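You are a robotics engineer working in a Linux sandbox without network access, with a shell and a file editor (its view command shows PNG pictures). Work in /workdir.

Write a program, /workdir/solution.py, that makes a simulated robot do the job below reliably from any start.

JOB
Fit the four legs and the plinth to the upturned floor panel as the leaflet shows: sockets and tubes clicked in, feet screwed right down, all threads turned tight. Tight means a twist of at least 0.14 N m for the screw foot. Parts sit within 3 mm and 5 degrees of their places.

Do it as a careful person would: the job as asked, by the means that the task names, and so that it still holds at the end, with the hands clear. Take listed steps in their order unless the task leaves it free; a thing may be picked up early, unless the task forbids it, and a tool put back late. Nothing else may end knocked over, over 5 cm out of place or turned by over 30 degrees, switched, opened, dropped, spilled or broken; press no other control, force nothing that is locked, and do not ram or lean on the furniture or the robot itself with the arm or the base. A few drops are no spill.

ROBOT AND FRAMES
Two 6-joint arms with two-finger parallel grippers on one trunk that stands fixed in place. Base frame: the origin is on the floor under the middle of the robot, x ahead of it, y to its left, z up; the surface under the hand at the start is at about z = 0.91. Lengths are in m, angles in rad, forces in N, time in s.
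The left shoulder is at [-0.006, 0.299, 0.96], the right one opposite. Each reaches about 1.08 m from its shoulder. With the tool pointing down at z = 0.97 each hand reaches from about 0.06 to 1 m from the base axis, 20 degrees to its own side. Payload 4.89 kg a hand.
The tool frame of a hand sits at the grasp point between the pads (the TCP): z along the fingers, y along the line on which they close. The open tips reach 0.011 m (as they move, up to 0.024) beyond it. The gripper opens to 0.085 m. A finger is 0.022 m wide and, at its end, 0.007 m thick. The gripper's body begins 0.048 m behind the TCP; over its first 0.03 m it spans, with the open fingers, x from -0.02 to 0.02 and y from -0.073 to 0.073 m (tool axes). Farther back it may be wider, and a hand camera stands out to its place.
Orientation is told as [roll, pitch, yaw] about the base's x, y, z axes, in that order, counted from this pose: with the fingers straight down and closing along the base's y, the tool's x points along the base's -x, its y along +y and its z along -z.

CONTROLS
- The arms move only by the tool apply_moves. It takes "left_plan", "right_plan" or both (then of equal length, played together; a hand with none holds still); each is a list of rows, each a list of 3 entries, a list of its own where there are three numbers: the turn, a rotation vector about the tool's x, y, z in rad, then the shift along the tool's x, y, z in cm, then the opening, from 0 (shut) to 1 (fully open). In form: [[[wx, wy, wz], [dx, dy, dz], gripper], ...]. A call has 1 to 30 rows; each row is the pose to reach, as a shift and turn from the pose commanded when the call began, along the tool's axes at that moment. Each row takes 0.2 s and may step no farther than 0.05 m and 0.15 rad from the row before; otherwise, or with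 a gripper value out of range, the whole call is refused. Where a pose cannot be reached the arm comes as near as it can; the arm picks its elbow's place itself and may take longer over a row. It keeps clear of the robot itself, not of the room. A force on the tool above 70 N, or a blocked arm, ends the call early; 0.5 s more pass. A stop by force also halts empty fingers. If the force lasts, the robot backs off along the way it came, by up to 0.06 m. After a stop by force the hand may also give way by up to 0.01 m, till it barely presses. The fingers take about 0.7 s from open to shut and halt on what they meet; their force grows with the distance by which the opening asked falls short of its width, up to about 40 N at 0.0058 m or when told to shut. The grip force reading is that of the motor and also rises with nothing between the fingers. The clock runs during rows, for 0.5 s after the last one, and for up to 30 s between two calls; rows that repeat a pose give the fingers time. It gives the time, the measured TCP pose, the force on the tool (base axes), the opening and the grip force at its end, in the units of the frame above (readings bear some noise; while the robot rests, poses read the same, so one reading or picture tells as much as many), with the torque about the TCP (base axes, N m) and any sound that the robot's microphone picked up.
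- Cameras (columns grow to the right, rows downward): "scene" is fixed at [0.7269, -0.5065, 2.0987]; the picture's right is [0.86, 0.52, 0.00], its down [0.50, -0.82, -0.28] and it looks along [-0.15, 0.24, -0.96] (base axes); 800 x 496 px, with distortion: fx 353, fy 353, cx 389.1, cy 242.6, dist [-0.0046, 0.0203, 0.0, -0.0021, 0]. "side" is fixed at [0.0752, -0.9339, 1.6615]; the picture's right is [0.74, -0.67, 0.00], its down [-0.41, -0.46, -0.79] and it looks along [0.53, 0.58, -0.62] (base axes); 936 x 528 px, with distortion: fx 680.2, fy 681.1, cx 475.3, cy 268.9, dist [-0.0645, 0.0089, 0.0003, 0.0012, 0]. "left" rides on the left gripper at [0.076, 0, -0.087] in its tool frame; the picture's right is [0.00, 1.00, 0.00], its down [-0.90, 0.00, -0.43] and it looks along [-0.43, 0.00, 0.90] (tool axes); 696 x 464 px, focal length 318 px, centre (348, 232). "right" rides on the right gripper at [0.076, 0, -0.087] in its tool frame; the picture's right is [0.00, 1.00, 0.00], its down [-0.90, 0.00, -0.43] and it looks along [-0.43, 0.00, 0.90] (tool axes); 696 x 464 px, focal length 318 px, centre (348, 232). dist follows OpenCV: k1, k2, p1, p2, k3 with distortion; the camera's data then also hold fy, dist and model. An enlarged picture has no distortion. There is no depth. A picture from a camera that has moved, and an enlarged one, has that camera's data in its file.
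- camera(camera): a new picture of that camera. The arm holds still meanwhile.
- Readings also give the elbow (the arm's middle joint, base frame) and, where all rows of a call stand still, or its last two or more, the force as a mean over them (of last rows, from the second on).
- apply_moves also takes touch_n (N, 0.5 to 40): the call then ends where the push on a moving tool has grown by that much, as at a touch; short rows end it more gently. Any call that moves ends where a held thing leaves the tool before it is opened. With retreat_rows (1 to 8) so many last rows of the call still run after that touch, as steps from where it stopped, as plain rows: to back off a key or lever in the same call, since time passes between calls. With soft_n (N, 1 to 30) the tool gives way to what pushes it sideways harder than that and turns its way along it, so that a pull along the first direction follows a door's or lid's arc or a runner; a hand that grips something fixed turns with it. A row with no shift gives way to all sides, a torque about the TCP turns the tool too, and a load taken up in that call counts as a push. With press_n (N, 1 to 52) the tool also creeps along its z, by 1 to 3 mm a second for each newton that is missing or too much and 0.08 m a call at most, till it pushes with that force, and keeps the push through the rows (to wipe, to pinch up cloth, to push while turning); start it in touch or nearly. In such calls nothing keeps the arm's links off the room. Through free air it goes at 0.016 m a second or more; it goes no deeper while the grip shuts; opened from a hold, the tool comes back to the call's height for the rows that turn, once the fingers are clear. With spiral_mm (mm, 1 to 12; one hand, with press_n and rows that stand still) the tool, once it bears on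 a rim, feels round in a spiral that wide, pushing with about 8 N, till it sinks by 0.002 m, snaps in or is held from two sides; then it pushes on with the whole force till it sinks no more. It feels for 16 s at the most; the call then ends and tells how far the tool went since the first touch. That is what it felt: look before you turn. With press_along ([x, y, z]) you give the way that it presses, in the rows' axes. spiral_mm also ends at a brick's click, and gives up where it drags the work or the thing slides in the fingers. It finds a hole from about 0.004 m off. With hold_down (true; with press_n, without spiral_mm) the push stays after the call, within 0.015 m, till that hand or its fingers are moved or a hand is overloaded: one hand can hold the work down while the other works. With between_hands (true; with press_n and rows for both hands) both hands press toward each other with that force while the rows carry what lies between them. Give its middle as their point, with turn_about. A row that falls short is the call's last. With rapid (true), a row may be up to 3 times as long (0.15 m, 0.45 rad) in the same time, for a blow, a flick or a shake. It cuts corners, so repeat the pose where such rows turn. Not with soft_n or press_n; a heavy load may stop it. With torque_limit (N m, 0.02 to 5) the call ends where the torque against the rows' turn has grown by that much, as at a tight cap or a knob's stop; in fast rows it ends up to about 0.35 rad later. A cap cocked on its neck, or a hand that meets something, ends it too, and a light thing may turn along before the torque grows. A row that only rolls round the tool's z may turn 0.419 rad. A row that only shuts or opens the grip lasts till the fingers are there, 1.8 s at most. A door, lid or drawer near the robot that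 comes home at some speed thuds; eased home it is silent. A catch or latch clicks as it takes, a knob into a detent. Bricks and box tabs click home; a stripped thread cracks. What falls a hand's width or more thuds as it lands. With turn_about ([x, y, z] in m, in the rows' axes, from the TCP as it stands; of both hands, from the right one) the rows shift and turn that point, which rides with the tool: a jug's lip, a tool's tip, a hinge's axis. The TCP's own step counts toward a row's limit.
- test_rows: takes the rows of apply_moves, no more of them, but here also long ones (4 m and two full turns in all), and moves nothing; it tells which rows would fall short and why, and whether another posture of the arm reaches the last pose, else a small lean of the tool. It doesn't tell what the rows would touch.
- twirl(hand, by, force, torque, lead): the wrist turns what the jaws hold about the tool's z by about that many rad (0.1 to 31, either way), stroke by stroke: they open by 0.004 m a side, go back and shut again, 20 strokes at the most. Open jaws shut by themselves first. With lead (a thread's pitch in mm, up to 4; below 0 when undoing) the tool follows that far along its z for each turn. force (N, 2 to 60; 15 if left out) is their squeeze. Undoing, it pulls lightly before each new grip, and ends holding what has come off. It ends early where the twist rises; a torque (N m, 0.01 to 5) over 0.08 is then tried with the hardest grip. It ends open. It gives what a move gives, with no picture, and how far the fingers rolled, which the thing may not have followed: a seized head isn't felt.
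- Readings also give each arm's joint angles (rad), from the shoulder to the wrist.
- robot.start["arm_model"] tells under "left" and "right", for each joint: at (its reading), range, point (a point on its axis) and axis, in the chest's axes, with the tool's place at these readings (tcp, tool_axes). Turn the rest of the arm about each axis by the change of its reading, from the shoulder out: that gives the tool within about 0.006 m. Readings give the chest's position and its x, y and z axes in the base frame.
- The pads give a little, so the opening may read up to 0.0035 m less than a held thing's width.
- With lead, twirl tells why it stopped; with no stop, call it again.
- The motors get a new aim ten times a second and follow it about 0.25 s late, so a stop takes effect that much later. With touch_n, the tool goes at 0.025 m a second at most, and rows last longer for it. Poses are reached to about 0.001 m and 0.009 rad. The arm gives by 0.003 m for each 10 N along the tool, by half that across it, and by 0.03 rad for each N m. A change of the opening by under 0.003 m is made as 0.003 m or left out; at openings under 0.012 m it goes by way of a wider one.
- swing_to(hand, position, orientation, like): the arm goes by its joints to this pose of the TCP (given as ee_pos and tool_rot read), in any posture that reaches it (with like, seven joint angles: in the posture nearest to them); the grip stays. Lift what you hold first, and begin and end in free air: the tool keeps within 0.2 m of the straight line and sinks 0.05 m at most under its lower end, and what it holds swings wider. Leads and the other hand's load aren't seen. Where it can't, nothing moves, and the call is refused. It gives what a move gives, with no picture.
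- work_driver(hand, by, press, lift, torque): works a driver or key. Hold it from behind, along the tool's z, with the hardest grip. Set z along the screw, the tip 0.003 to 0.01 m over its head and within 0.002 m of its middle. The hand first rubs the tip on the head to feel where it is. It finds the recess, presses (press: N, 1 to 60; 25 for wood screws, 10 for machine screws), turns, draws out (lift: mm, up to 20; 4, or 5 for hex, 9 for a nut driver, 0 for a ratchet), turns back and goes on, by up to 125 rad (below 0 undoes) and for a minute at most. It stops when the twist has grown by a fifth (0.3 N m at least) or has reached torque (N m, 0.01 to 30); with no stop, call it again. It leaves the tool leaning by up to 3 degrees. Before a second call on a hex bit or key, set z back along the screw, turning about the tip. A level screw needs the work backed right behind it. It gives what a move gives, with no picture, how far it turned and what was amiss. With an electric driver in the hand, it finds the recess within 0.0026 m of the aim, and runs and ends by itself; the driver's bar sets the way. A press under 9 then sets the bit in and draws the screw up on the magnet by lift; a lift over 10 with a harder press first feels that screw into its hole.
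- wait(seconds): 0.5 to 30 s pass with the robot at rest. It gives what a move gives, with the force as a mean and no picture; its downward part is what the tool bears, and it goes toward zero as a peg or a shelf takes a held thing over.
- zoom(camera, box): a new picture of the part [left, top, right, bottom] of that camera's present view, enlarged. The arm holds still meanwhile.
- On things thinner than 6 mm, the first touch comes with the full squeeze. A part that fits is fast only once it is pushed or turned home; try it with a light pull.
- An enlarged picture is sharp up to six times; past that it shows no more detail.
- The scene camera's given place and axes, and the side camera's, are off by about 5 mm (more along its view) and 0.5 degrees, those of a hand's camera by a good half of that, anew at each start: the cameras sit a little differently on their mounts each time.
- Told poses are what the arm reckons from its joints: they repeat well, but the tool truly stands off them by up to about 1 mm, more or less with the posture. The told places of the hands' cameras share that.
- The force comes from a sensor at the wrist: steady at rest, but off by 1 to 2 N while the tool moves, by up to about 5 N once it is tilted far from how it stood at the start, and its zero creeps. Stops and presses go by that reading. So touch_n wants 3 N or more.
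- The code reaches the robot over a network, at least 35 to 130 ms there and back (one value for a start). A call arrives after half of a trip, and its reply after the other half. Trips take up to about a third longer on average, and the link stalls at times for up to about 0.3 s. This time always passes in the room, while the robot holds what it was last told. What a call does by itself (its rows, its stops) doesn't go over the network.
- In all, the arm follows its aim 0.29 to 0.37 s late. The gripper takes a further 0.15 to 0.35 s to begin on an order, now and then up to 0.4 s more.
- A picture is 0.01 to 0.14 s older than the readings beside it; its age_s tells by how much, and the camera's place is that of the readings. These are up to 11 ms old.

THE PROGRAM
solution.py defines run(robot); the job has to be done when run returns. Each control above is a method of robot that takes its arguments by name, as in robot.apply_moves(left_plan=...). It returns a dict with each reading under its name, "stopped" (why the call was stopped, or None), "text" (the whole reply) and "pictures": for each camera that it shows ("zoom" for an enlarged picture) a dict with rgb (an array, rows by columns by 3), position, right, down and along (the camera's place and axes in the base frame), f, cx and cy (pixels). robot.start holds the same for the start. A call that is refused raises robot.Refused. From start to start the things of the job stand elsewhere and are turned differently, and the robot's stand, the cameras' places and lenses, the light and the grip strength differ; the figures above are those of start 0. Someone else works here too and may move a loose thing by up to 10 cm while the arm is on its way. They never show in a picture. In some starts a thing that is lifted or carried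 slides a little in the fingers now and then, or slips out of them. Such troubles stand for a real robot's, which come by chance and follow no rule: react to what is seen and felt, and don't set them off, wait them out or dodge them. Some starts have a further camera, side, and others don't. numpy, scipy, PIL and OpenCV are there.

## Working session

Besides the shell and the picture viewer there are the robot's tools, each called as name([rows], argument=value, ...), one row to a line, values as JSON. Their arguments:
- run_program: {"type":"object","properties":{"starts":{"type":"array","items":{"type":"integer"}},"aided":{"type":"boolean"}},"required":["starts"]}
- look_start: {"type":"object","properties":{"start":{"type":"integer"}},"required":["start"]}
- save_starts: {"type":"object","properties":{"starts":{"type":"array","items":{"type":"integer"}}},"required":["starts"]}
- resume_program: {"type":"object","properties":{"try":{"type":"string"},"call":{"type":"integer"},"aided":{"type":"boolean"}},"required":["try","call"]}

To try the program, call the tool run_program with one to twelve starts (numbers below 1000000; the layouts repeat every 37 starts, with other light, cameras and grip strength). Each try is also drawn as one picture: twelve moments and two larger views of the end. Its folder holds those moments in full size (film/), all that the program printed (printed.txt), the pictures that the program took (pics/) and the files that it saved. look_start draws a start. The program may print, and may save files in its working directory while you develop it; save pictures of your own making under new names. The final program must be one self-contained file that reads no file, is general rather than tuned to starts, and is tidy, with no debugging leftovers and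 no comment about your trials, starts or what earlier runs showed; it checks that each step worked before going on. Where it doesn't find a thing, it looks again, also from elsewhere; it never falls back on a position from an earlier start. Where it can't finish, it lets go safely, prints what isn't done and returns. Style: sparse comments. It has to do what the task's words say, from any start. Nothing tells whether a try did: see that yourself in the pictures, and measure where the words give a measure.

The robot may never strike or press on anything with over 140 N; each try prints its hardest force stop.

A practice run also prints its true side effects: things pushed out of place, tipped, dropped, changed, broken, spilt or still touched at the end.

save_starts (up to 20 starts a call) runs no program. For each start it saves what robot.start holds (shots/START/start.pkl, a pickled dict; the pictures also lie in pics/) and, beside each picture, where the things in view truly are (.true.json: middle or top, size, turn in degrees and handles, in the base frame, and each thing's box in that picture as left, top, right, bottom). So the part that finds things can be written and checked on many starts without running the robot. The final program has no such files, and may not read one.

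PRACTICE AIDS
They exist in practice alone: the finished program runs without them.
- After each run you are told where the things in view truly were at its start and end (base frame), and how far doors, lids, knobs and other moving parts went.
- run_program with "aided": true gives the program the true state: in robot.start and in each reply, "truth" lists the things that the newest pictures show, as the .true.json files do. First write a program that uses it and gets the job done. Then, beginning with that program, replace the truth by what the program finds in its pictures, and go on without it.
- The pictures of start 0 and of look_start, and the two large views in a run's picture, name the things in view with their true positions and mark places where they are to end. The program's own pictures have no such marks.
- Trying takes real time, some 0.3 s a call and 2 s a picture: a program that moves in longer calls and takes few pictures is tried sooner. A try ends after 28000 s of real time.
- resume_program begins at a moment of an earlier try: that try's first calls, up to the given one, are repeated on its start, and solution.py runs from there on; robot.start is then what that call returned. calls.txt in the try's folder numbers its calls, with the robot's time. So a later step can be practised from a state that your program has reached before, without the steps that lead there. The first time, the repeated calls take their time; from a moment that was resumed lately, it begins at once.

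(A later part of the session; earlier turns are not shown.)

```bash
cd /workdir && cat src/h_plinth.py
```

```text
# ---------------------------------------------------------------- the plinth

RING_WIDTH, BOARD_WIDTH = 0.0415, 0.016
RING_GRIPS = grid(rad([36, 42, 48, 54, 60]), rad(np.arange(-36, 37, 6)))
PINCHES = grid(rad([0, 14, 21, 28]), rad([0, 20, -20, 35, -35, 45, -45, 54, -54]), rad([90, -90]))
OVER_TUBES = PANEL_Z + LEG.height + 0.016
CLIPS_OVER_TUBES = OVER_TUBES - CLIP_Z + 0.006


def through(*poses, step=0.04, angle=0.13):
    return np.concatenate([poses[0][None]] + [line(a, b, step, angle) for a, b in zip(poses, poses[1:])])


def at_height(T, z):
    return along(EZ, z - T[..., 2, 3]) @ T


def unbroken(arm, T):
    """Whether the arm can follow the poses (first axis) without a joint going round."""
    q, within = arm.solve(T)
    return within.all(0) & (np.abs(np.diff(q, axis=0)) < 0.6).all((0, -1))


class Carrier(Screwer):
    """Carries the plinth by its two clips and slides these down over the front tubes."""

    def plinth_way(self, start, **steps):
        seat = self.plinth_seat()
        height = OVER_TUBES if (inv(seat) @ start)[0, 3] < 0 else CLIPS_OVER_TUBES + 0.006
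        return through(start, at_height(start, height), at_height(seat, height), seat, **steps)

    def plan_rings(self, start):
        """Each hand's pose in the plinth's frame as it holds a clip, and the cost."""
        way, bodies, options = self.plinth_way(start, step=0.05), self.bodies(PLINTH), []
        for arm in self.arms:
            G = pose((0, arm.side * CLIP_Y, CLIP_Z)) @ turn(EZ, RING_GRIPS[:, 1]) @ turn(EY, -RING_GRIPS[:, 0]) @ TOP @ along(EZ, -0.006)
            T = np.concatenate([[start @ G @ along(EZ, -0.05)], way[:, None] @ G, [way[-1] @ G @ along(EZ, -0.05)]])
            usable = np.flatnonzero(unbroken(arm, T))
            T, opened = T[:, usable], RING_WIDTH + 0.018
            room = np.minimum(arm.clearance(T, RING_WIDTH, bodies).min(0, initial=1),
                              arm.clearance(T[[0, 1, -2, -1]], opened, bodies).min(0, initial=1))
            room = np.minimum(room, arm.clearance(T[1], opened, [Body(BOARD, start)]))
            cost = strain(arm, T).max(0, initial=0) * 0.5 + 100 * (0.009 - room).clip(0) + 2 * np.abs(RING_GRIPS[usable, 0] - 0.78)
            options.append([(c, RING_GRIPS[i, 1], G[i]) for c, i, r in zip(cost, usable, room) if r > 0.002])
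        pairs = sorted(((a[0] + b[0] + 4 * max(0, 0.8 - abs(a[1] - b[1])), a[2], b[2]) for a, b in itertools.product(*options)),
                       key=lambda pair: pair[0])
        left, right = self.arms
        for cost, a, b in pairs:
            if all(left.clearance(T @ a, RING_WIDTH + 0.018, [], right.bulk(T @ b)) > 0.01 for T in (way[0], way[-1])):
                return {left: a, right: b}, cost
        return None, np.inf

    def carry(self, grips, poses, **options):
        """Moves the plinth through these poses; grips gives each hand's pose in its frame."""
        stopped = self.play({arm: poses @ G for arm, G in grips.items()}, **options)
        self.plinth = poses[-1] if not stopped else pose(np.mean([(arm.T @ inv(G))[:3, 3] for arm, G in grips.items()], 0), poses[-1][:3, :3])
        if any(abs(arm.gap - arm.width) > 0.004 for arm in grips):
            raise Mishap('the plinth slipped from the fingers')
        return stopped

    def check_standing(self, pictures, spread=(0.003, 0.003, 0.001, 0.003, 0.006, 0.01)):
        seen, agreement = fit_plinth(pictures, self.plinth, self.scenery(*PLINTH), spread, (0.005, 0.003, 0.002, 0.0015))
        log('standing', agreement, 1e3 * (seen - self.plinth)[:3, 3], np.degrees(rotvec(inv(self.plinth) @ seen)), plinth=seen)
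        if agreement < 0.3:
            raise Mishap('the plinth is not where it was')
        self.plinth = seen

    def take_rings(self):
        grips = self.plan_rings(self.plinth)[0]
        for arm in self.arms:
            self.clear_away(arm)
        for arm, G in grips.items():
            arm.opening, arm.width = RING_WIDTH + 0.018, RING_WIDTH
            self.travel(arm, self.plinth @ G @ along(EZ, -0.05))
        self.check_standing([self.picture(arm) for arm in self.arms])
        if self.play({arm: self.plinth @ G @ along(EZ, np.linspace(-0.045, 0, 6)) for arm, G in grips.items()}, touch_n=5):
            raise Mishap('a clip could not be reached')
        self.grip(0, *self.arms)
        log('gripped', [1e3 * arm.gap for arm in self.arms], *[arm.force for arm in self.arms])
        if any(abs(arm.gap - RING_WIDTH) > 0.004 for arm in self.arms):
            raise Mishap('a clip was not gripped')
        return grips

    def aim_rings(self, grips):
        """Sees how the plinth hangs in the hands, and gives its pose over the tubes as seen through the clips."""
        pictures = [self.picture(arm) for arm in self.arms]
        seen, agreement = fit(pictures, PLINTH, self.plinth, (0.002, 0.001, 0.001, 0.002, 0.08, 0.008), (),
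                              (0.006, 0.004, 0.002, 0.0015), self.plinth @ along(EZ, CLIP_Z))
        log('hangs', agreement, 1e3 * ((seen - self.plinth) @ [0, 0, CLIP_Z, 1])[:3], np.degrees(rotvec(inv(self.plinth) @ seen)), plinth=seen)
        if agreement > 0.3:
            grips.update({arm: inv(seen) @ self.plinth @ G for arm, G in grips.items()})
            self.plinth = seen
        tops = []
        for hole, picture in enumerate(pictures):
            leg = self.panel @ pose(HOLES[hole])
            top, agreement = fit([picture], [LEG], leg, (0.003, 0.003, 0, 0, 0, 0), self.plinth_bodies()[1:], (0.005, 0.003, 0.002, 0.001))
            log('top', agreement, 1e3 * (top - leg)[:2, 3])
            tops.append((top if agreement > 0.3 else leg)[:3, 3])
        return at_height(pose(np.mean(tops, 0), axes(EZ, np.cross(tops[0] - tops[1], EZ))), CLIPS_OVER_TUBES)

    def slide_on(self, grips):
        way = self.plinth_way(self.plinth, step=0.02, angle=0.06)
        self.carry(grips, way[1:np.flatnonzero(way[:, 2, 3] > CLIPS_OVER_TUBES)[-1] + 1])
        for shift in np.array([(0, 0), (0, 0), (1, 0), (-1, 0), (0, 1), (0, -1)]) * 0.0015:
            for _ in range(2):
                before, goal = self.plinth, pose((*shift, 0)) @ self.aim_rings(grips)
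                self.carry(grips, line(self.plinth, goal))
                if norm((goal - before)[:2, 3]) < 0.0025:
                    break
            for force in (5, 9, 9):
                self.carry(grips, line(self.plinth, at_height(goal, PANEL_Z - 0.004), 0.003), touch_n=force)
                log('slid', 1e3 * (self.plinth[2, 3] - PANEL_Z), *[arm.force for arm in self.arms])
                if self.plinth[2, 3] < PANEL_Z + 0.003 or force > 5 and self.plinth[2, 3] > CLIPS_OVER_TUBES - 0.02:
                    break
            if self.plinth[2, 3] < PANEL_Z + 0.012:
                return
            self.carry(grips, line(self.plinth, goal, 0.01))
        raise Mishap('the clips do not go over the tubes')

    def stand_down(self, grips, T):
        """Lowers the plinth on to that pose until it touches."""
        self.carry(grips, line(self.plinth, along(EZ, 0.012) @ T, 0.02))
        self.carry(grips, line(self.plinth, along(EZ, -0.006) @ T, 0.002), touch_n=4)

    def release(self, grips):
        self.grip(max(arm.width for arm in grips) + 0.02, *grips)
        self.play({arm: arm.T @ along(EZ, [-0.02, -0.05]) for arm in grips})

    def check_plinth(self):
        seat = self.plinth_seat()
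        pictures = self.plinth_views(self.arm_for(seat[:3, 3]), seat[:3, 3] + [0.03, 0, 0.05])
        self.follow_panel(pictures)
        seat = self.plinth_seat()
        seen, agreement = fit_plinth(pictures, seat, self.scenery(*PLINTH), (0.004, 0.004, 0.004, 0.02, 0.05, 0.02), (0.008, 0.005, 0.003, 0.002))
        miss = norm((Body(BOARD, seen).middle - Body(BOARD, seat).middle) * [1, 1, 0.5])
        log('plinth on', agreement, 1e3 * (seen - seat)[:3, 3], np.degrees(rotvec(inv(seat) @ seen)), 1e3 * miss, plinth=seen)
        self.plinth_fitted = agreement > 0.3 and miss < 0.007

    def refind_plinth(self):
        middle = self.panel[:3, 3]
        places = [(middle + 0.3 * EX, TRAY_Z, 0.22), (middle, PANEL_Z, 0.15)]
        if self.plinth is not None:
            places.insert(0, (Body(BOARD, self.plinth).middle, self.plinth[2, 3], 0.06))
        for centre, floor, reach in places:
            pictures = [p for arm in self.arms for p in self.plinth_views(arm, centre * [1, 1, 0] + (floor + 0.07) * EZ)]
            if self.spot_plinth(pictures, centre, floor, reach):
                return
        raise Mishap('the plinth was not found standing')

    def advance_plinth(self):
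        self.refind_panel()
        self.refind_plinth()
        if self.plan_rings(self.plinth)[0] is None:
            return self.turn_plinth()
        grips = self.take_rings()
        start = self.plinth
        try:
            self.slide_on(grips)
        except Mishap:
            self.carry(grips, self.plinth_way(start, step=0.02)[:3:-1])
            self.stand_down(grips, start)
            raise
        self.release(grips)
        self.check_plinth()

    def parking_places(self, g):
        """Those of the rows of x, y and yaw at which the plinth can stand on the panel."""
        T = self.panel @ pose(g * [1, 1, 0]) @ turn(EZ, g[:, 2])
        balls = np.concatenate([shape.balls for shape in PLINTH])
        return T[np.min([(b.distance(place(T, balls[:, :3])) - balls[:, 3]).min(1) for b in self.legs() + self.loose], 0) > 0.008]

    def ways_to(self, park, lifted, start):
        landing, height = along(EZ, 0.015) @ park, OVER_TUBES + 0.01
        yaw = rotvec(inv(start) @ park)[2]
        if abs(yaw) < 0.6:
            yield lifted, at_height(line(lifted, park, 0.001)[::-1][:60][-1], PANEL_Z + 0.035), along(EZ, 0.03) @ park, landing
        for x, y, share, angle in grid([0, -0.1], [0, 0.1, -0.1], [0, 0.35, 0.7], [yaw, yaw - 2 * np.pi * np.sign(yaw)]):
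            spot = at_height(pose(self.panel[:3, 3] + [x, y, 0], start[:3, :3]), height)
            turning = spot @ turn(EZ, [0, angle / 2, angle]) @ along(EX, -BOARD_X)
            risen = at_height(pose(share * (turning[0] - start)[:3, 3]) @ start, height)
            if abs(angle) < 4:
                yield lifted, risen, *turning, at_height(park, height), landing

    def plan_pinch(self, start, parks):
        """An arm, its pinch on the board's top edge, its opening, and the plinth's way to one of the parking places.

        A board that is too far off is first tipped towards the robot by the open hand.
        """
        bodies, top, toward = self.bodies(PLINTH + (STAND,)), along(EX, BOARD_X) @ along(EZ, BOARD_TOP), np.sign(start[0, 0])
        hinge = along(EX, BOARD_X - toward * BOARD_WIDTH / 2)
        for (tip, tilt, side), arm in itertools.product(PINCHES, self.arms):
            G = top @ along(EZ, 0.009 * abs(tilt) - 0.016) @ turn(EX, tilt) @ TOP @ turn(EZ, side) @ along(EZ, -0.005)
            tipped = start @ hinge @ turn(EY, -toward * tip) @ inv(hinge)
            hook = pose(((start - tipped) @ top)[:3, 3]) @ tipped
            bulk, opening = self.other(arm).bulk(self.other(arm).rest), BOARD_WIDTH + 0.028 + 0.03 * tip

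            def open_room(T, board):
                return arm.clearance(T @ G @ along(EZ, [-0.04, 0]), opening, bodies + [Body(BOARD, board)], bulk).min() > 0.003

            if not open_room(hook, start):
                continue
            held = [Body(shape, inv(G)) for shape in PLINTH]
            for park in [p for p in parks if open_room(p, p)][:5]:
                for stops in self.ways_to(park, tipped @ along(EZ, 0.045), start):
                    way = through(*stops, step=0.03, angle=0.11)
                    if unbroken(arm, np.r_[[hook, tipped], way] @ G) and arm.clearance(way @ G, BOARD_WIDTH, bodies, bulk, held).min() > 0.006:
                        return arm, G, opening, np.r_[[hook, tipped], way, [park]]
        return None

    def plan_turn(self, start):
        """How to stand the plinth where it can be taken by its clips, or else nearer than it is."""
        parks = self.parking_places(np.r_[grid([-0.056, -0.066], span(0.1, 0.02), span(0.2, 0.1)), grid([0.07], span(0.1, 0.1), [0])])
        costs = np.array([self.plan_rings(T)[1] + 8 * abs((T - self.panel)[1, 3]) for T in parks])
        nearer = self.parking_places(grid([0.016, 0.165], [0, 0.05, -0.05, 0.09, -0.09], [np.pi]))
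        return (self.plan_pinch(start, parks[np.argsort(costs)[:np.isfinite(costs).sum()]])
                or self.plan_pinch(start, nearer[nearer[:, 0, 3] < start[0, 3] - 0.05]))

    def turn_plinth(self):
        """Takes the board by its top edge and stands it on the panel."""
        plan = self.plan_turn(self.plinth)
        if plan is None:
            raise Mishap('the plinth cannot be taken as it stands')
        arm, G, arm.opening, way = plan
        arm.width, planned = BOARD_WIDTH, self.plinth
        log('turn', arm.name, np.degrees(np.arccos(-G[2, 2] * 0.99999)), np.degrees(rotvec(inv(planned) @ way[1])), (inv(self.panel) @ way[-1])[:2, 3], len(way))
        self.clear_away(self.other(arm))
        self.travel(arm, way[0] @ G @ along(EZ, -0.04))
        self.check_standing([self.picture(arm)], (0.002, 0.002, 0.0005, 0.001, 0.001, 0.003))
        hook, tipped, lifted = self.plinth @ inv(planned) @ way[:3]
        if self.move(arm, hook @ G, 0.01, touch_n=4):
            raise Mishap('the board could not be reached')
        self.move(arm, tipped @ G, 0.003)
        self.grip(0, arm)
        log('pinched', 1e3 * arm.gap, arm.force, arm.torque)
        self.carry({arm: G}, line(tipped, lifted, 0.006))
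        log('lifted', arm.force, arm.torque)
        self.carry({arm: G}, way[3:-1])
        log('turned', arm.force, arm.torque)
        self.stand_down({arm: G}, way[-1])
        log('stood', 1e3 * (self.plinth - way[-1])[:3, 3], arm.force, arm.torque)
        self.release([arm])
```

```bash
cd /workdir && cat src/c_vision.py
```

```text
# ---------------------------------------------------------------- pictures

CAMERA = pose((0.076, 0, -0.087), axes(np.array([-0.4309, 0, 0.9024]), EY))


# How a thing's edge shows on the way out: weights of brightening, darkening and warming.
TONES = {'hole': (14, -14, 0), 'dark': (13, 8, 16), 'grey': (0, 0, 20)}


def nudge(T, change):
    return T @ pose(change[:3]) @ turn(change[3:])


class Picture:
    def __init__(self, data, arm=None, other=None):
        self.rgb = data['rgb'].astype(np.float32)
        self.size = np.array(self.rgb.shape[1::-1])
        self.f = np.array([data['f'], data.get('fy', data['f'])])
        self.centre = np.array([data['cx'], data['cy']]) - 0.5
        self.dist = data.get('dist')
        self.told = pose(data['position'], axes(np.array(data['along']), np.array(data['right'])))
        self.arm = arm
        self.aim(arm.lens if arm else np.zeros(6))
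        self.fingers = np.zeros(self.rgb.shape[:2], np.uint8)
        if arm:
            self.mask_fingers(self.told @ inv(CAMERA), arm.gap)
        if other:
            self.mask_fingers(other.T, other.gap)
            for ball in np.concatenate(other.balls(other.T, other.gap)):
                if ball[3] > 0.02 and (ball[:3] - self.eye) @ self.T[:3, 2] > ball[3]:
                    self.paint(self.fingers, ball[:3] + ball[3] * heading(np.arange(12) * np.pi / 6) @ axes(ball[:3] - self.eye, self.T[:3, 0]).T)

    def mask_fingers(self, tool, gap):
        for side in (1, -1):
            balls = finger_balls(gap, side)
            boxes = balls[:, None, :3] + grid([-1, 1], [-1, 1], [-1, 1]) * (balls[:, None, 3:] + 0.0015)
            for group in (boxes[:27], boxes[[12, 14, 24, 26, 27, 28]], boxes[27:]):
                self.paint(self.fingers, place(tool, group.reshape(-1, 3)))
        self.paint(self.fingers, place(tool, Solid((0, 0, -0.064), (0.021, 0.06, 0.009)).corners))

    def aim(self, lens):
        self.T = nudge(self.told, lens)
        self.eye = self.T[:3, 3]

    def project(self, points):
        v = (points - self.eye) @ self.T[:3, :3]
        xy = v[..., :2] / np.maximum(v[..., 2:], 0.01)
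        if self.dist is not None:
            k1, k2, p1, p2, k3 = self.dist
            r2 = np.minimum((xy * xy).sum(-1, keepdims=True), 2)
            xy = xy * (1 + r2 * (k1 + r2 * (k2 + r2 * k3)) + 2 * (xy @ [p2, p1])[..., None]) + r2 * [p2, p1]
        return xy * self.f + self.centre

    def scale(self, point):
        return self.f[0] / max((point - self.eye) @ self.T[:3, 2], 0.02)

    def paint(self, mask, corners):
        uv = np.clip(self.project(corners), -4000, 4000)
        cv2.fillConvexPoly(mask, cv2.convexHull((uv * 16).astype(np.int32)), 1, shift=4)

    def cover(self, bodies):
        mask = np.zeros_like(self.fingers)
        for body in bodies:
            for piece in body.shape.pieces:
                self.paint(mask, place(body.T, piece))
        return mask

    def pick(self, image, uv, outside=0):
        u, v = np.rint(uv[..., 0]).astype(int), np.rint(uv[..., 1]).astype(int)
        inside = (u >= 0) & (v >= 0) & (u < self.size[0]) & (v < self.size[1])
        return np.where(inside, image[v * inside, u * inside], outside)

    def sample(self, image, uv):
        return cv2.remap(image, uv.astype(np.float32), None, cv2.INTER_LINEAR, borderMode=cv2.BORDER_REPLICATE)

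    def shows(self, points):
        return self.pick(self.fingers, self.project(points), 1) == 0

    @cached_property
    def warmth(self):
        """Red over blue: high on wood, low on everything that belongs to the job."""
        smooth = np.log(cv2.GaussianBlur(self.rgb, (0, 0), 1.2) + 6)
        return smooth[..., 0] - smooth[..., 2]

    @cached_property
    def light(self):
        return np.log(cv2.GaussianBlur(self.rgb.mean(2), (0, 0), 0.8) + 40)

    def outline(self, body):
        """Points on the body's outline, and its outward direction there in the picture."""
        points, normals = [np.zeros((0, 3))], [np.zeros((0, 2))]
        if body.shape.facing and body.shape.facing * unit(self.eye - body.middle) @ body.T[:3, 2] < 0.25:
            return points[0], normals[0]
        for piece in body.shape.pieces:
            corners = place(body.T, piece)
            uv = self.project(corners)
            hull = cv2.convexHull(uv.astype(np.float32), returnPoints=False)[:, 0]
            side = uv[np.roll(hull, -1)] - uv[hull]
            length = np.r_[0, np.cumsum(norm(side, axis=1))]
            count = int(np.clip(length[-1] / 3, 4, 240))
            marks = (np.arange(count) + 0.5) * length[-1] / count
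            i = np.clip(np.searchsorted(length, marks) - 1, 0, len(hull) - 1)
            t = ((marks - length[i]) / np.maximum(length[i + 1] - length[i], 1e-9))[:, None]
            points.append(corners[hull[i]] * (1 - t) + corners[np.roll(hull, -1)[i]] * t)
            normals.append(unit(side[i][:, ::-1] * [1, -1]))
        points, normals = np.concatenate(points), np.concatenate(normals)
        if len(body.shape.pieces) == 1:
            return points, normals
        free = self.pick(self.cover([body]), self.project(points) + 2.5 * normals) == 0
        return points[free], normals[free]

    def in_view(self, points, normals, hidden, screens):
        """Which outline points are clear of the hidden pixels and not behind one of the screens."""
        uv = self.project(points)
        free = np.all([self.pick(hidden, uv + offset * normals, 1) == 0 for offset in (-3, 0, 4)], 0)
        rays = points + np.geomspace(0.006, 0.11, 10)[:, None, None] * unit(self.eye - points)
        for body in screens:
            free &= body.distance(rays).min(0) > 0
        return free

    def edges(self, body, hidden, reach, screens=()):
        """Outline points in view, their normals, how far out the edge lies (px) and how clear it is."""
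        points, normals = self.outline(body)
        free = self.in_view(points, normals, hidden, screens)
        points, normals = points[free], normals[free]
        if len(points) < 5:
            return None
        offsets = span(reach + 1, 0.5)
        across = self.project(points)[:, None] + offsets[:, None] * normals[:, None]
        light, warmth = (p[:, 2:] - p[:, :-2] for p in (self.sample(self.light, across), self.sample(self.warmth, across)))
        brighter, darker, warmer = TONES[body.shape.tone]
        rise, offsets = np.where(light > 0, brighter, -darker) * light + warmer * warmth, offsets[1:-1]
        peaks = (rise[:, 1:-1] >= rise[:, :-2]) & (rise[:, 1:-1] > rise[:, 2:])
        best = 1 + (peaks * rise[:, 1:-1].clip(0) * np.exp(-(offsets[1:-1] / reach) ** 2)).argmax(1)
        before, top, after = (rise[np.arange(len(best)), best + k] for k in (-1, 0, 1))
        found = offsets[best] + np.clip(0.25 * (after - before) / np.maximum(2 * top - before - after, 1e-6), -0.5, 0.5)
        return points, normals, found, np.clip(top, 0, 1) * peaks.any(1)


def robust_step(J, offsets, weights, drift, spread, scatter):
    """The change that explains the offsets best, with outliers discounted and a prior spread."""
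    J, step = J * spread, np.zeros(len(spread))
    for width in (3 * scatter, 1.5 * scatter, scatter, scatter):
        w = weights / (1 + ((offsets - J @ step) / width) ** 2) / 2
        step = np.linalg.solve(J.T @ (J * w[:, None]) + np.eye(len(spread)), J.T @ (w * offsets) - drift / spread)
    return step * spread


def edge_slopes(picture, points, normals, frame):
    """How far the outline moves outward in the picture for each shift and turn in the frame."""
    directions = frame[:3, :3].T[:, None]
    moves = np.concatenate([np.broadcast_to(directions, (3, len(points), 3)), np.cross(directions, points - frame[:3, 3])])
    return ((picture.project(points + 1e-5 * moves) - picture.project(points)) * normals).sum(-1).T / 1e-5


def fit(pictures, shapes, T, spread, others=(), reaches=(0.008, 0.005, 0.003, 0.002), frame=None):
    """Moves the shapes' pose onto their edges; gives it and the share of the outline that agrees.

    spread: how far the pose may shift along and turn about the frame's axes.
    """
    if frame is None:
        frame = pose(place(T, shapes[0].middle[None])[0])
    offset, drift, spread = inv(frame) @ T, np.zeros(6), np.maximum(spread, 1e-6)
    hidden = [p.fingers | p.cover(b for b in others if b.shape.tone == 'dark') for p in pictures]
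    screens = [b for b in others if b.shape.tone != 'dark']
    shapes = list(shapes) + shapes[0].mouths
    agreement = 0
    for reach in reaches:
        T, rows = nudge(frame, drift) @ offset, []
        for picture, mask in zip(pictures, hidden):
            pixels = float(np.clip(reach * picture.scale(frame[:3, 3]), 2, 30))
            for shape in shapes:
                darker = [Body(s, T) for s in shapes if s.tone == 'dark' and shape.tone == 'grey']
                found = picture.edges(Body(shape, T), mask | picture.cover(darker) if darker else mask, pixels, screens)
                if found:
                    J = edge_slopes(picture, found[0], found[1], pose(drift[:3] @ frame[:3, :3].T) @ frame)
                    rows.append(np.c_[J, found[2], found[3], np.full(len(J), max(pixels / 4, 0.6))])
        if not rows:
            return T, 0
        rows = np.concatenate(rows)
        step = robust_step(rows[:, :6], rows[:, 6], rows[:, 7], drift, spread, rows[:, 8])
        drift = drift + step
        miss = rows[:, 6] - rows[:, :6] @ step
        agreement = (rows[:, 7] * np.exp(-0.5 * (miss / (2 * rows[:, 8])) ** 2)).sum() / (len(rows) + 10)
    return nudge(frame, drift) @ offset, agreement


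def calibrate(pictures, panel):
    """Finds how each hand camera sits on its mount, together with the panel, from the holes."""
    arms = list(dict.fromkeys(p.arm for p in pictures))
    spread = np.r_[[0.01, 0.01, 1e-6, 1e-6, 1e-6, 0.03], np.tile([0.003] * 3 + [0.006] * 3, len(arms))]
    drift = np.zeros(len(spread))
    for shape, reach in [(PANEL, 12), (PANEL, 8), (PANEL, 5), (BORES, 5), (BORES, 3), (BORES, 2), (BORES, 2)]:
        blocks = []
        for picture in pictures:
            found = picture.edges(Body(shape, nudge(panel, drift[:6])), picture.fingers, reach)
            if found:
                J, column = np.zeros((len(found[0]), len(spread))), 6 + 6 * arms.index(picture.arm)
                J[:, :6] = edge_slopes(picture, found[0], found[1], panel)
                J[:, column:column + 6] = -edge_slopes(picture, found[0], found[1], picture.T)
                blocks.append(np.c_[J, found[2], found[3]])
        if not blocks:
            return panel, 0
        rows = np.concatenate(blocks)
        bias = np.median(rows[:, -2]) if shape is BORES else 0
        drift += robust_step(rows[:, :-2], rows[:, -2] - bias, rows[:, -1], drift, spread, reach / 4)
        for i, arm in enumerate(arms):
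            arm.lens = drift[6 + 6 * i:12 + 6 * i].copy()
        for picture in pictures:
            picture.aim(picture.arm.lens)
    return nudge(panel, drift[:6]), np.mean(rows[:, -1] * (np.abs(rows[:, -2] - bias) < 1))


def plate_search(pictures, corner, sides, poses, band):
    """The pose at which a grey rectangle stands out best against wood, and how well it does."""
    t = np.linspace(0.06, 0.94, 10)[:, None]
    a, b = np.array(sides)
    rim = corner + np.array([t * a, t * a + b, t * b, t * b + a])
    outward = np.array([-unit(b), unit(b), -unit(a), unit(a)])[:, None] * band
    scores = np.zeros(len(poses))
    for part in np.array_split(np.arange(len(poses)), 1 + len(poses) // 4000):
        inner, outer = (place(poses[part], (rim + k * outward).reshape(-1, 3)) for k in (-1, 1))
        for p in pictures:
            warmth = np.where(p.fingers, np.nan, p.warmth)
            contrast = p.pick(warmth, p.project(outer), np.nan) - p.pick(warmth, p.project(inner), np.nan)
            scores[part] += np.nan_to_num(np.clip(contrast / 0.3, -1, 1)).mean(1) / len(pictures)
    return poses[scores.argmax()], scores.max()


def layouts(T, dx, dy, yaw):
    g = grid(dx, dy, yaw)
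    return pose(T[:3, 3] + g * [1, 1, 0]) @ turn(EZ, g[:, 2]) @ pose(R=T[:3, :3])


def find_panel(pictures, near, reach, swing):
    corner, sides = np.array([-0.150, -0.182, 0]), (0.300 * EX, 0.364 * EY)
    T, _ = plate_search(pictures, corner, sides, layouts(near, span(reach, 0.015), span(reach, 0.015), span(swing, 0.1)), 0.016)
    T, score = plate_search(pictures, corner, sides, layouts(T, span(0.015, 0.003), span(0.015, 0.003), span(0.1, 0.02)), 0.007)
    return T, score


def blue_bar(pictures, panel):
    """How much bluer than the panel the place of the bar beside FRONT is."""
    strip = grid(np.arange(0.110, 0.145, 0.001), np.r_[-0.14:-0.06:0.005, 0.06:0.14:0.005], [0])
    total = 0
    for p in pictures:
        uv = p.project(place(panel, strip))
        warmth = np.where(p.shows(place(panel, strip)), p.pick(p.warmth, uv), 0).reshape(35, -1)
        total += (np.median(warmth, 0) - warmth.min(0)).mean()
    return total


def find_tray(pictures, panel):
    """The tray lies about under the panel; its holders show as light blocks with dark holes."""
    holes = grid([0.123, -0.098], [0.26, 0.35, -0.26, -0.35], [0.017])
    rims = holes[:, None] + heading(np.arange(8) * np.pi / 4) * 0.019
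    poses = layouts(pose(panel[:3, 3] * [1, 1, 0] + TRAY_Z * EZ), span(0.11, 0.003), span(0.11, 0.003), span(0.06, 0.015))
    ground = grid(span(0.36, 0.002), span(0.54, 0.002), [0])
    views = []
    for p in pictures:
        points = ground + panel[:3, 3]
        red = np.log(p.pick(cv2.GaussianBlur(p.rgb[..., 0], (0, 0), 1), p.project(points)) + 8)
        red = red.reshape(361, -1).astype(np.float32)
        ring = np.min([np.roll(red, d, (0, 1)) for d in np.rint((rims[0] - holes[0])[:, :2] / 0.002).astype(int)], 0)
        views.append(np.where(p.shows(points).reshape(red.shape), np.clip(ring - red, 0, 0.5), 0))
    spots = cv2.GaussianBlur(np.sum(views, 0), (0, 0), 2)
    cells = np.rint((place(poses, holes)[..., :2] - panel[:2, 3] + [0.36, 0.54]) / 0.002).astype(int)
    scores = np.sqrt(spots[cells[..., 0], cells[..., 1]]).sum(1)
    return poses[(scores - 3 * norm(poses[:, :2, 3] - panel[:2, 3], axis=1)).argmax()]


def find_leaflet(pictures, panel):
    lean = turn(EY, 0.42)
    corner, sides = -0.21 * EY, (0.42 * EY, 0.29 * lean[:3, 2])
    near = pose(panel[:3, 3] * [1, 1, 0] + [0.35, -0.5, TABLE_Z]) @ turn(EZ, -0.2)
    T, _ = plate_search(pictures, corner, sides, layouts(near, span(0.22, 0.015), span(0.22, 0.015), span(0.6, 0.08)), 0.02)
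    return T @ lean



def inward(mask):
    return cv2.distanceTransform(mask.astype(np.uint8), cv2.DIST_L2, 3)


def dark_depth(picture, ground, greys):
    """How far each pixel lies inside a patch that may be a part (px, below 0 outside, nan if unknown)."""
    scale, free = picture.scale(ground.mean(0)), picture.fingers == 0
    seen = picture.pick(picture.warmth, picture.project(ground[picture.shows(ground)]))
    cool = free & (picture.warmth < (np.percentile(seen, 80) if len(seen) else 0.5) - 0.25)
    backdrop = cool & (inward(inward(cool) < 0.04 * scale) < 0.046 * scale)
    light = np.log(cv2.GaussianBlur(picture.rgb.mean(2), (0, 0), 1) + 5)
    regions = [free & (inward(picture.cover([body]) == 0) < 2.5) for body in greys]
    grey = np.any(regions, 0)
    wood, tone, size = (free & ~backdrop & ~grey).astype(np.float32), light + 6 * picture.warmth, (int(0.15 * scale) | 1,) * 2
    patch = tone < cv2.blur(tone * wood, size) / (cv2.blur(wood, size) + 1e-6) - 0.9
    for region in regions:
        if region.any():
            patch[region] = light[region] < np.median(light[region]) - 0.55
    patch = cv2.morphologyEx((patch & free).astype(np.uint8), cv2.MORPH_OPEN, np.ones((3, 3)))
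    patch = cv2.morphologyEx(patch, cv2.MORPH_CLOSE, np.ones((5, 5)))
    depth = inward(patch) - inward(patch == 0)
    return np.where(free & (grey | ~backdrop), depth - 0.5 * np.sign(depth), np.nan)


def attitudes(shape):
    """Poses with the shape's middle at the origin and its axis in all directions."""
    steps = [(0, 1), (25, 8), (47, 12), (70, 16), (90, 18), (110, 16), (145, 8), (180, 1)]
    directions = np.concatenate([leaning(rad(np.full(n, tilt)), np.arange(n) * 2 * np.pi / n) for tilt, n in steps])
    if shape is TUBE:
        directions = np.r_[[EZ], leaning(rad(np.full(18, 90)), np.arange(18) * np.pi / 18), directions[9:21]]
    return pose(R=axes(directions, np.array([0.83, 0.55, 0.07]))) @ pose(-shape.middle)


def guesses(pictures, depths, seed, shape):
    """The attitudes and places near the seed whose outlines follow the patches best."""
    poses = attitudes(shape)
    corners = place(poses, shape.corners)
    reach = (0.025, 0.01) if shape is TUBE else (0.015, 0.015)
    bearings = turn(EZ, np.arctan2(poses[:, 1, 2], poses[:, 0, 2]))
    shifts = place(bearings, grid(span(reach[0], 0.005), span(reach[1], 0.005), [0, 0.008, 0.017, 0.026]))
    middles = seed * [1, 1, 0] + (TABLE_Z - corners[..., 2].min(1))[:, None] * EZ
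    corners = corners + middles[:, None]
    cost = np.zeros(shifts.shape[:2])
    for picture, depth in zip(pictures, depths):
        extreme = (picture.project(corners) @ heading(np.arange(16) * np.pi / 8)[:, :2].T).argmax(1)
        rim = np.take_along_axis(corners, extreme[..., None], 1)
        if shape is TUBE:
            rim = np.concatenate([rim, (rim + np.roll(rim, 1, 1)) / 2], 1)
        inside = picture.pick(depth, picture.project(rim[:, None] + shifts[:, :, None]), np.nan) / picture.scale(seed)
        cost += np.nan_to_num(np.where(inside > 0, np.minimum(inside, 0.005), np.minimum(-inside, 0.012)), nan=0.003).mean(-1)
    return [(cost[i, k] / len(pictures), shape, pose(middles[i] + shifts[i, k]) @ poses[i]) for i, k in enumerate(cost.argmin(1))]


def fit_part(pictures, part, others, reaches=(0.009, 0.006, 0.004, 0.002)):
    T, agreement = fit(pictures, [part.shape], part.T, [0.01, 0.01, 0.01, 0.25, 0.25, 0.25], others, reaches)
    return Body(part.shape, T), agreement


def by_rings(pictures, tube, others=()):
    """The tube turned and slid so that its three light rings are at the top end, and how clear they are."""
    marks = np.arange(-0.02, 0.134, 0.0005)
    response = np.zeros(len(marks))
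    for picture in pictures:
        eye = place(inv(tube.T), picture.eye[None])[0]
        around = 0.0155 * heading(np.arctan2(eye[1], eye[0]) + span(0.7, 0.1))
        uv = picture.project(place(tube.T, around[:, None] + marks[:, None] * EZ))
        seen = picture.pick(picture.fingers | picture.cover(b for b in others if b.shape.tone == 'dark'), uv, 1) == 0
        light = picture.sample(np.log(picture.rgb.mean(2) + 10), uv)
        profile = np.where(seen.sum(0) > 4, (light * seen).sum(0) / seen.sum(0).clip(1), np.nan)
        rings, gaps, beside = ([np.roll(profile, k) for k in ks] for ks in ((-8, 0, 8), (-4, 4), (-13, 13)))
        contrast = np.nan_to_num(np.min(rings, 0) - (np.mean(gaps, 0) + np.max(beside, 0)) / 2).clip(0, 0.25)
        response += np.max([np.roll(contrast, k) - 0.005 * abs(k) for k in range(-3, 4)], 0) / len(pictures)
    near_end = np.abs(np.abs(marks - tube.shape.middle[2]) - 0.0473) < 0.022
    best = (response * near_end).argmax()
    flip = turn(EX, np.pi * (marks[best] < tube.shape.middle[2]))
    return Body(TUBE, tube.T @ along(EZ, marks[best]) @ flip @ along(EZ, 0.0097 - TUBE.height)), response[best]


def filling(pictures, depths, part, others):
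    """The share of the part's outline that has a dark patch inside it and none outside."""
    marks = []
    for picture, depth in zip(pictures, depths):
        points, normals = picture.outline(part)
        uv, step = picture.project(points), 0.004 * picture.scale(part.middle) * normals
        inner, outer = (np.nan_to_num(np.sign(picture.pick(depth, uv + k * step, np.nan))) for k in (-1, 1))
        outer[picture.pick(picture.cover(b for b in others if b.shape.tone == 'dark'), uv + step) > 0] = -1
        free = picture.in_view(points, normals, picture.fingers, [b for b in others if b.shape.tone != 'dark'])
        marks.append(np.where(free, np.where(inner < 0, -1, inner * (1 - outer) / 2), 0.2))
    return np.concatenate(marks).mean()


def overlap(a, b):
    balls = a.shape.balls
    return -(b.distance(place(a.T, balls[:, :3])) - balls[:, 3]).min()


def find_parts(pictures, centre, half, known):
    """The loose parts within that distance of the centre, each with a score."""
    ground = centre * [1, 1, 0] + grid(span(half[0], 0.004), span(half[1], 0.004), [TRAY_Z])
    depths = [dark_depth(p, ground[::7], [b for b in known if b.shape is PANEL]) for p in pictures]
    points = ground[:, None] + np.array([0.006, 0.018, 0.03, 0.045])[:, None] * EZ
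    inside = np.array([p.pick(d, p.project(points), np.nan) / p.scale(centre) for p, d in zip(pictures, depths)])
    thick = np.where((~np.isnan(inside)).sum(0) >= 2, np.nan_to_num(inside, nan=1).min(0), 0)
    points, thick, found = points[thick > 0.008], thick[thick > 0.008], []
    apart = np.all([b.distance(points) > 0.004 for b in known if b.shape is not TRAY], 0)
    points, thick = points[apart], thick[apart]
    for _ in range(60):
        if not len(points):
            break
        seed = points[thick.argmax()]
        apart = norm((points - seed)[:, :2], axis=1) > 0.02
        points, thick = points[apart], thick[apart]
        found += [g for shape in PARTS for g in sorted(guesses(pictures, depths, seed, shape), key=lambda g: g[0])[:6]]
    tried, scored = [], []
    for cost, shape, T in sorted(found, key=lambda g: g[0]):
        part = Body(shape, T)
        near = [(c, b) for c, b in tried if norm(b.middle - part.middle) < 0.022]
        if cost > min([0.0048] + [c + 0.0013 for c, _ in near]) or len(near) >= 8 or any(
                b.shape is shape and b.T[:3, 2] @ T[:3, 2] > 0.92 for _, b in near):
            continue
        tried.append((cost, part))
        part, agreement = fit_part(pictures, part, known)
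        scored.append((agreement + filling(pictures, depths, part, known), part))
    parts = []
    for _, part in sorted(scored, key=lambda s: -s[0]):
        if all(overlap(part, b) < 0.006 for b in parts + known if b.shape is not TRAY):
            parts.append(part)
    scored = []
    for part in parts:
        others = known + [b for b in parts if b is not part]
        ringed, clear = by_rings(pictures, part, others) if part.shape is TUBE else (part, 1)
        part, agreement = fit_part(pictures, ringed if clear > 0.03 else part, others, (0.003, 0.002, 0.002))
        scored.append((agreement + filling(pictures, depths, part, others) - 0.4 * (clear < 0.03), part))
    return scored


def fit_plinth(pictures, T, others, spread=(0.01, 0.01, 0.005, 0.01, 0.02, 0.05), reaches=(0.012, 0.008, 0.005, 0.003, 0.002)):
    return fit(pictures, PLINTH, T, spread, others, reaches)


def find_plinth(pictures, near, reach, others):
    """The upright plinth near that pose, whichever way it faces, and how well it agrees."""
    corner, sides = -0.2 * EY, (0.4 * EY, BOARD_TOP * EZ)
    board, _ = plate_search(pictures, corner, sides, layouts(near, span(reach, 0.015), span(reach, 0.02), span(0.45, 0.075)), 0.02)
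    board, _ = plate_search(pictures, corner, sides, layouts(board, span(0.016, 0.004), span(0.02, 0.005), span(0.08, 0.02)), 0.01)
    board = fit(pictures, [BOARD], board @ along(EX, -BOARD_X), (0.01, 0.01, 0.005, 0.01, 0.01, 0.05), others)[0] @ along(EX, BOARD_X)
    ways = [board @ turn(EZ, angle) @ along(EX, -BOARD_X) for angle in (0, np.pi)]
    clips = [fit(pictures, PLINTH[1:], T, np.full(6, 0.002), others + [Body(BOARD, T)], (0.003, 0.002))[1] for T in ways]
    T, agreement = fit_plinth(pictures, ways[np.argmax(clips)], others, reaches=(0.004, 0.003, 0.002))
    return T, min(agreement, max(clips))
```

```bash
cd /workdir && cat src/e_survey.py src/g_feet.py
```

```text
# ---------------------------------------------------------------- keeping track of things

class Surveyor(Cell):
    """Finds the things of the job and follows them when they move."""

    def arm_for(self, point):
        return self.arms[int(point[1] < 0)]

    def scenery(self, *skip):
        """All known bodies as they hide things in a picture, with what the hands hold."""
        held = [Body(b.shape, arm.T @ b.T) for arm in self.arms for b in arm.load if b not in skip]
        return self.bodies(skip + (SHELF,)) + held

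    def ground_views(self, centre):
        arm = self.arm_for(centre)
        self.clear_away(self.other(arm))
        offsets = [(-0.17, 0, 0.33), (0, 0.15 * arm.side, 0.33), (0.12, 0, 0.33), (0, -0.17 * arm.side, 0.33)]
        return self.views(arm, centre * [1, 1, 0] + PANEL_Z * EZ, offsets, across=EX)

    def plinth_views(self, arm, centre):
        self.clear_away(self.other(arm))
        return self.views(arm, centre, [(-0.28, 0.1 * arm.side, 0.28), (-0.05, 0.22 * arm.side, 0.3)])

    def take_stock(self):
        self.locate_panel()
        self.furniture[TRAY] = UNSEEN
        self.survey()

    def survey(self):
        """Finds the tray, the plinth and the loose parts round the panel."""
        middle, sides, plinth_views = self.panel[:3, 3], [], []
        for arm in self.arms:
            sides.append(self.ground_views(middle + 0.35 * arm.side * EY))
            plinth_views += [] if self.plinth_fitted else self.plinth_views(arm, middle + [0.27, 0.04, 0.05])
        self.furniture[TRAY] = Body(TRAY, find_tray(sides[0] + sides[1], self.panel))
        if not self.plinth_fitted and self.spot_plinth(plinth_views, middle + 0.3 * EX, TRAY_Z, 0.22):
            self.furniture.setdefault(STAND, Body(STAND, self.plinth))
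        for arm, pictures in zip(self.arms, sides):
            self.list_parts(pictures, middle + 0.38 * arm.side * EY)
        self.shifted = False

    def spot_plinth(self, pictures, centre, floor, reach):
        plinth, agreement = find_plinth(pictures, pose(centre * [1, 1, 0] + floor * EZ), reach, self.scenery(*PLINTH))
        log('plinth', agreement, plinth[:3, 3], np.degrees(rotvec(plinth)), plinth=plinth)
        if agreement > 0.2:
            self.plinth = plinth
        return agreement > 0.2

    def list_parts(self, pictures, centre, half=(0.28, 0.21)):
        self.loose = [b for b in self.loose if (np.abs(b.middle - centre)[:2] > half).any()]
        for score, part in find_parts(pictures, centre, half, self.scenery()) if len(pictures) > 1 else ():
            if score > 0.7:
                part.score = score
                self.loose.append(part)
        ranked = sorted(self.loose, key=lambda b: -b.score)
        self.loose = [b for shape in PARTS for b in [b for b in ranked if b.shape is shape][:self.lacking(shape)]]
        log('listed', centre, found=[(b.shape.name, round(b.score, 2)) for b in self.loose])

    def lacking(self, shape):
        return len(HOLES) - len(self.fitted[shape]) - sum(b.shape is shape for arm in self.arms for b in arm.load)

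    def look_over(self, centre, half=(0.2, 0.2)):
        self.list_parts(self.ground_views(centre), centre, half)

    def update_stock(self, shape):
        """Looks again where something went amiss, and all over the table if no such part is known."""
        if self.disturbed:
            self.refind_panel()
        if self.shifted:
            self.survey()
        while self.disturbed:
            self.look_over(self.disturbed.pop())
        for x, y in ((0, 0.36), (0, -0.36), (0, 0), (0.3, 0.36), (0.3, -0.36), (0.3, 0), (0, -0.7)):
            if any(b.shape is shape for b in self.loose):
                return
            self.look_over(self.panel[:3, 3] + [x, y, 0], (0.28, 0.21))
        if not any(b.shape is shape for b in self.loose):
            raise Mishap(f'no {shape.name} was found')

    def doubt(self, part, why):
        self.disturbed.append(part.middle)
        return Mishap(f'a {part.shape.name} {why}')

    def inspect(self, arm, part):
        """Measures a loose part from nearby."""
        pictures = self.views(arm, part.middle, [(-0.1, 0, 0.18), (0, -0.11 * arm.side, 0.18)])
        others = self.scenery(part)
        seen, agreement = fit_part(pictures, part, others)
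        if part.shape is TUBE:
            ringed, clear = by_rings(pictures, seen, others)
            if clear > 0.03:
                seen, agreement = fit_part(pictures, ringed, others, (0.003, 0.002, 0.002))
        log('inspect', part.shape.name, agreement, 1e3 * (seen.middle - part.middle), body=seen)
        if agreement < 0.45:
            raise self.doubt(part, 'is no longer where it was')
        part.T = seen.T

    def follow_panel(self, pictures):
        panel, agreement = fit(pictures, [PANEL, BORES], self.panel, (0.006, 0.006, 0, 0, 0, 0.02), self.scenery(PANEL, TRAY))
        log('panel', agreement, 1e3 * (panel - self.panel)[:2, 3])
        if agreement > 0.45:
            self.panel = panel

    def follow_leg(self, pictures, hole):
        """Shifts the panel to where the top of that leg is seen; gives how much too high this is, or None."""
        self.follow_panel(pictures)
        stack = [shape for shape in PARTS if hole in self.fitted[shape]]
        shape, T = (stack[-1], self.seat(stack[-1], hole)) if stack else (BORE, self.panel @ pose(HOLES[hole]))
        others = self.scenery(PANEL, TRAY, *[(s, hole) for s in stack])
        seen, agreement = max((fit(pictures, [shape], along(EZ, height) @ T, (0.005, 0.005, 0.003 if shape is FOOT else 0.0007, 0, 0, 0),
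                                   others, (0.008, 0.005, 0.003, 0.002, 0.0015))
                               for height in ((0, THREAD / 2, THREAD) if shape is FOOT else (0,))), key=lambda f: f[1])
        log('target', agreement, 1e3 * (seen - T)[:3, 3])
        if agreement < 0.35:
            return None
        self.panel = pose((seen - T)[:3, 3] * [1, 1, 0]) @ self.panel
        return (seen - T)[2, 3]

    def check_leg(self, hole):
        """Looks at a leg from two sides; gives the arm nearest to it and how much too high its top is."""
        for _ in range(2):
            top = self.seat(FOOT if hole in self.fitted[TUBE] else TUBE, hole)[:3, 3]
            arm = self.arm_for(top)
            self.clear_away(self.other(arm))
            height = self.follow_leg(self.views(arm, top + 0.02 * EZ, [(-0.16, 0, 0.16), (-0.02, 0.16 * arm.side, 0.16)]), hole)
            if height is not None:
                return arm, height
            self.refind_panel()
        raise Mishap('a leg is not as it should be')

    def refind_panel(self):
        middle = self.panel[:3, 3]
        arm = next((a for a in (self.arm_for(middle), *self.arms) if not a.load), self.arms[0])
        self.clear_away(self.other(arm))
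        pictures = self.views(arm, middle, [(-0.15, 0, 0.42), (0, 0.12 * arm.side, 0.40)], across=EY)
        panel, score = find_panel(pictures, self.panel, 0.12, 0.6)
        if score < 0.3:
            raise Mishap('the panel is not where it was')
        before, self.panel = self.panel, panel
        self.follow_panel(pictures)
        self.shifted |= norm(self.panel[:2, 3] - before[:2, 3]) > 0.01

# ---------------------------------------------------------------- screwing the feet down

TIGHT = 0.22


class Screwer(Fitter):
    """Screws feet down with one hand and tightens them while the other holds the tube."""

    def stroke(self, arm, hole, bulk, height=0.0, enough=4.0):
        """Where the longest free clockwise turn of the hand round a foot begins, and its angle."""
        best, step = (None, 0), 0.15
        spins = self.seat(FOOT, hole) @ turn(EZ, -np.arange(0, 4 * np.pi, step)) @ along(EZ, 0.044 + height)
        for lean in rad([0, -12, 12, -24, 24, -36, 36]):
            T = spins @ turn(EY, lean) @ TOP @ along(EZ, -0.011)
            free = arm.clearance(T, HOLD[FOOT].width + 0.016, self.bodies([(FOOT, hole)]), bulk) > 0.003
            free &= arm.solve(T @ along(EZ, -0.035))[1] & (np.abs(arm.solve(T)[0][:, 5]) < 2.9)
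            run = max(np.split(np.arange(len(T)), np.flatnonzero(~free)), key=len)[1:]
            if (len(run) - 1) * step > best[1] + 0.3:
                best = T[run[0]], (len(run) - 1) * step
            if best[1] >= enough:
                break
        return best

    def take(self, arm, T, width, back=0.035):
        """Comes up to a fitted part with open fingers."""
        arm.opening = width + 0.016
        self.travel(arm, T @ along(EZ, -back))
        if self.move(arm, T, 0.01, touch_n=6):
            raise Mishap(f'the {arm.name} hand met something at a leg')

    def squeeze(self, arm, width):
        self.grip(0, arm)
        if abs(arm.gap - width) > 0.004:
            raise Mishap(f'the {arm.name} hand did not grip the leg')

    def round_foot(self, hole, T, angle, step, lead=PITCH):
        seat = self.seat(FOOT, hole)
        angles = np.linspace(0, angle, int(np.ceil(angle / step)) + 1)
        return seat @ turn(EZ, -angles) @ along(EZ, -lead * angles / (2 * np.pi)) @ inv(seat) @ T

    def nip(self, arm, hole, free):
        """Turns the gripped foot on in small steps and lets go; tells whether it was tight."""
        for _ in range(9):
            self.play({arm: self.round_foot(hole, arm.T, 0.02, 0.02, 0)[1:]})
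            twist = arm.torque[2]
            log('nip', twist - free)
            if twist - free > TIGHT + 0.03:
                break
        self.grip(HOLD[FOOT].width + 0.014, arm)
        log('twist', twist - arm.torque[2])
        return twist - arm.torque[2] > TIGHT

    def run_down(self, arm, hole, height):
        """Turns the foot until it is down; tells whether it got tight before its tube slipped round."""
        width = HOLD[FOOT].width
        start, angle = self.stroke(arm, hole, self.other(arm).bulk(), height)
        if angle < 1:
            raise Mishap('there is no room to turn a foot')
        log('stroke', angle, np.degrees(np.arccos(-start[2, 2] * 0.99999)), 1e3 * height)
        self.take(arm, start, width)
        done, needed, angle = 0, 2 * np.pi * height / PITCH, angle - 0.2
        while True:
            near = done > needed - 2
            stretch = min(angle, needed + 3 - done if near else needed - 1.5 - done)
            step = 0.1 if near else 0.3 if start[2, 2] < -0.999 else 0.15
            rows = self.round_foot(hole, along(EZ, -min(done * PITCH / (2 * np.pi), height)) @ start, stretch, step)
            if done:
                self.travel_round(arm, hole, rows[0])
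            free = arm.torque[2]
            self.squeeze(arm, width)
            stopped = self.play({arm: rows[1:]}, rapid=True, torque_limit=0.2)
            log('turned', stretch, arm.torque[2] - free, arm.force, stopped=stopped and stopped[:40])
            done += stretch
            if stopped or done > needed + 2.5:
                break
            self.grip(width + 0.014, arm)
        tight = self.nip(arm, hole, free)
        self.move(arm, arm.T @ along(EZ, -0.035))
        return tight

    def travel_round(self, arm, hole, T):
        """Turns the open hand back round the foot to that pose."""
        change = T @ inv(arm.T)
        angle = np.arctan2(change[1, 0], change[0, 0]) % (2 * np.pi)
        self.play({arm: self.round_foot(hole, T, angle, 0.35 if T[2, 2] < -0.999 else 0.15, 0)[::-1]}, rapid=True)

    def plan_tightening(self, hole):
        """The arm that holds the tube and its pose, and the stroke of the other."""
        hold, plans = HOLD[TUBE], []
        grips = grid(rad([-90, -75, -60, 60, 75, 90]), [0.07, 0.085, 0.095], [0], np.arange(24) * np.pi / 12, [0], [0])
        T = self.seat(TUBE, hole) @ turn(EZ, grips[:, 3]) @ hold.tool(grips) @ along(EZ, -0.004)
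        for holder in self.arms:
            room = np.min([self.room(holder, T @ along(EZ, -back), hold.width + 0.016, [(TUBE, hole)]) for back in (0, 0.025, 0.05)], 0)
            cost = strain(holder, T) + 100 * (0.012 - room).clip(0)
            for i in np.argsort(np.where(room > 0.003, cost, np.inf))[:min(14, (room > 0.003).sum())]:
                bulk = np.concatenate(holder.balls(T[i], hold.width + 0.016))
                start, angle = self.stroke(self.other(holder), hole, bulk, enough=1.5)
                if angle > 0.5:
                    plans.append((cost[i] + 3 * (1 + start[2, 2]) - 0.7 * min(angle, 1.8), holder, T[i], start, angle))
        if not plans:
            raise Mishap('there is no room for both hands at a leg')
        return min(plans, key=lambda plan: plan[0])[1:]

    def tighten(self, hole):
        holder, T, start, angle = self.plan_tightening(hole)
        arm, width = self.other(holder), HOLD[FOOT].width
        log('tighten', angle, np.degrees(np.arccos(-start[2, 2] * 0.99999)), np.degrees(np.arccos(-T[2, 2])), holder=holder.name)
        self.clear_away(arm)
        self.take(holder, T, HOLD[TUBE].width, 0.05)
        self.squeeze(holder, HOLD[TUBE].width)
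        start = self.round_foot(hole, start, 0.15, 0.15, 0)[-1]
        self.take(arm, start, width)
        rows, tight = self.round_foot(hole, start, angle - 0.45, 0.03, 0), False
        for _ in range(int(12 / angle) + 1):
            free = arm.torque[2]
            self.squeeze(arm, width)
            stopped = self.play({arm: rows[1:]}, torque_limit=0.12)
            log('held turn', np.degrees(rotvec(inv(start) @ arm.T)), stopped=stopped and stopped[:40])
            tight = self.nip(arm, hole, free)
            if tight:
                break
            self.move(arm, start)
        self.grip(HOLD[TUBE].width + 0.016, holder)
        self.move(arm, arm.T @ along(EZ, -0.035))
        self.clear_away(arm)
        self.move(holder, holder.T @ along(EZ, -0.05))
        return tight

    def screw_down(self, hole):
        arm, height = self.check_leg(hole)
        tight = self.run_down(arm, hole, THREAD if height > 0.75 * THREAD else max(height, 0))
        arm, height = self.check_leg(hole)
        if not tight and self.tighten(hole):
            tight, height = True, self.check_leg(hole)[1]
        if not tight or height > 0.003:
            raise Mishap('a foot is not yet down and tight')
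        self.secured.add((FOOT, hole))
```

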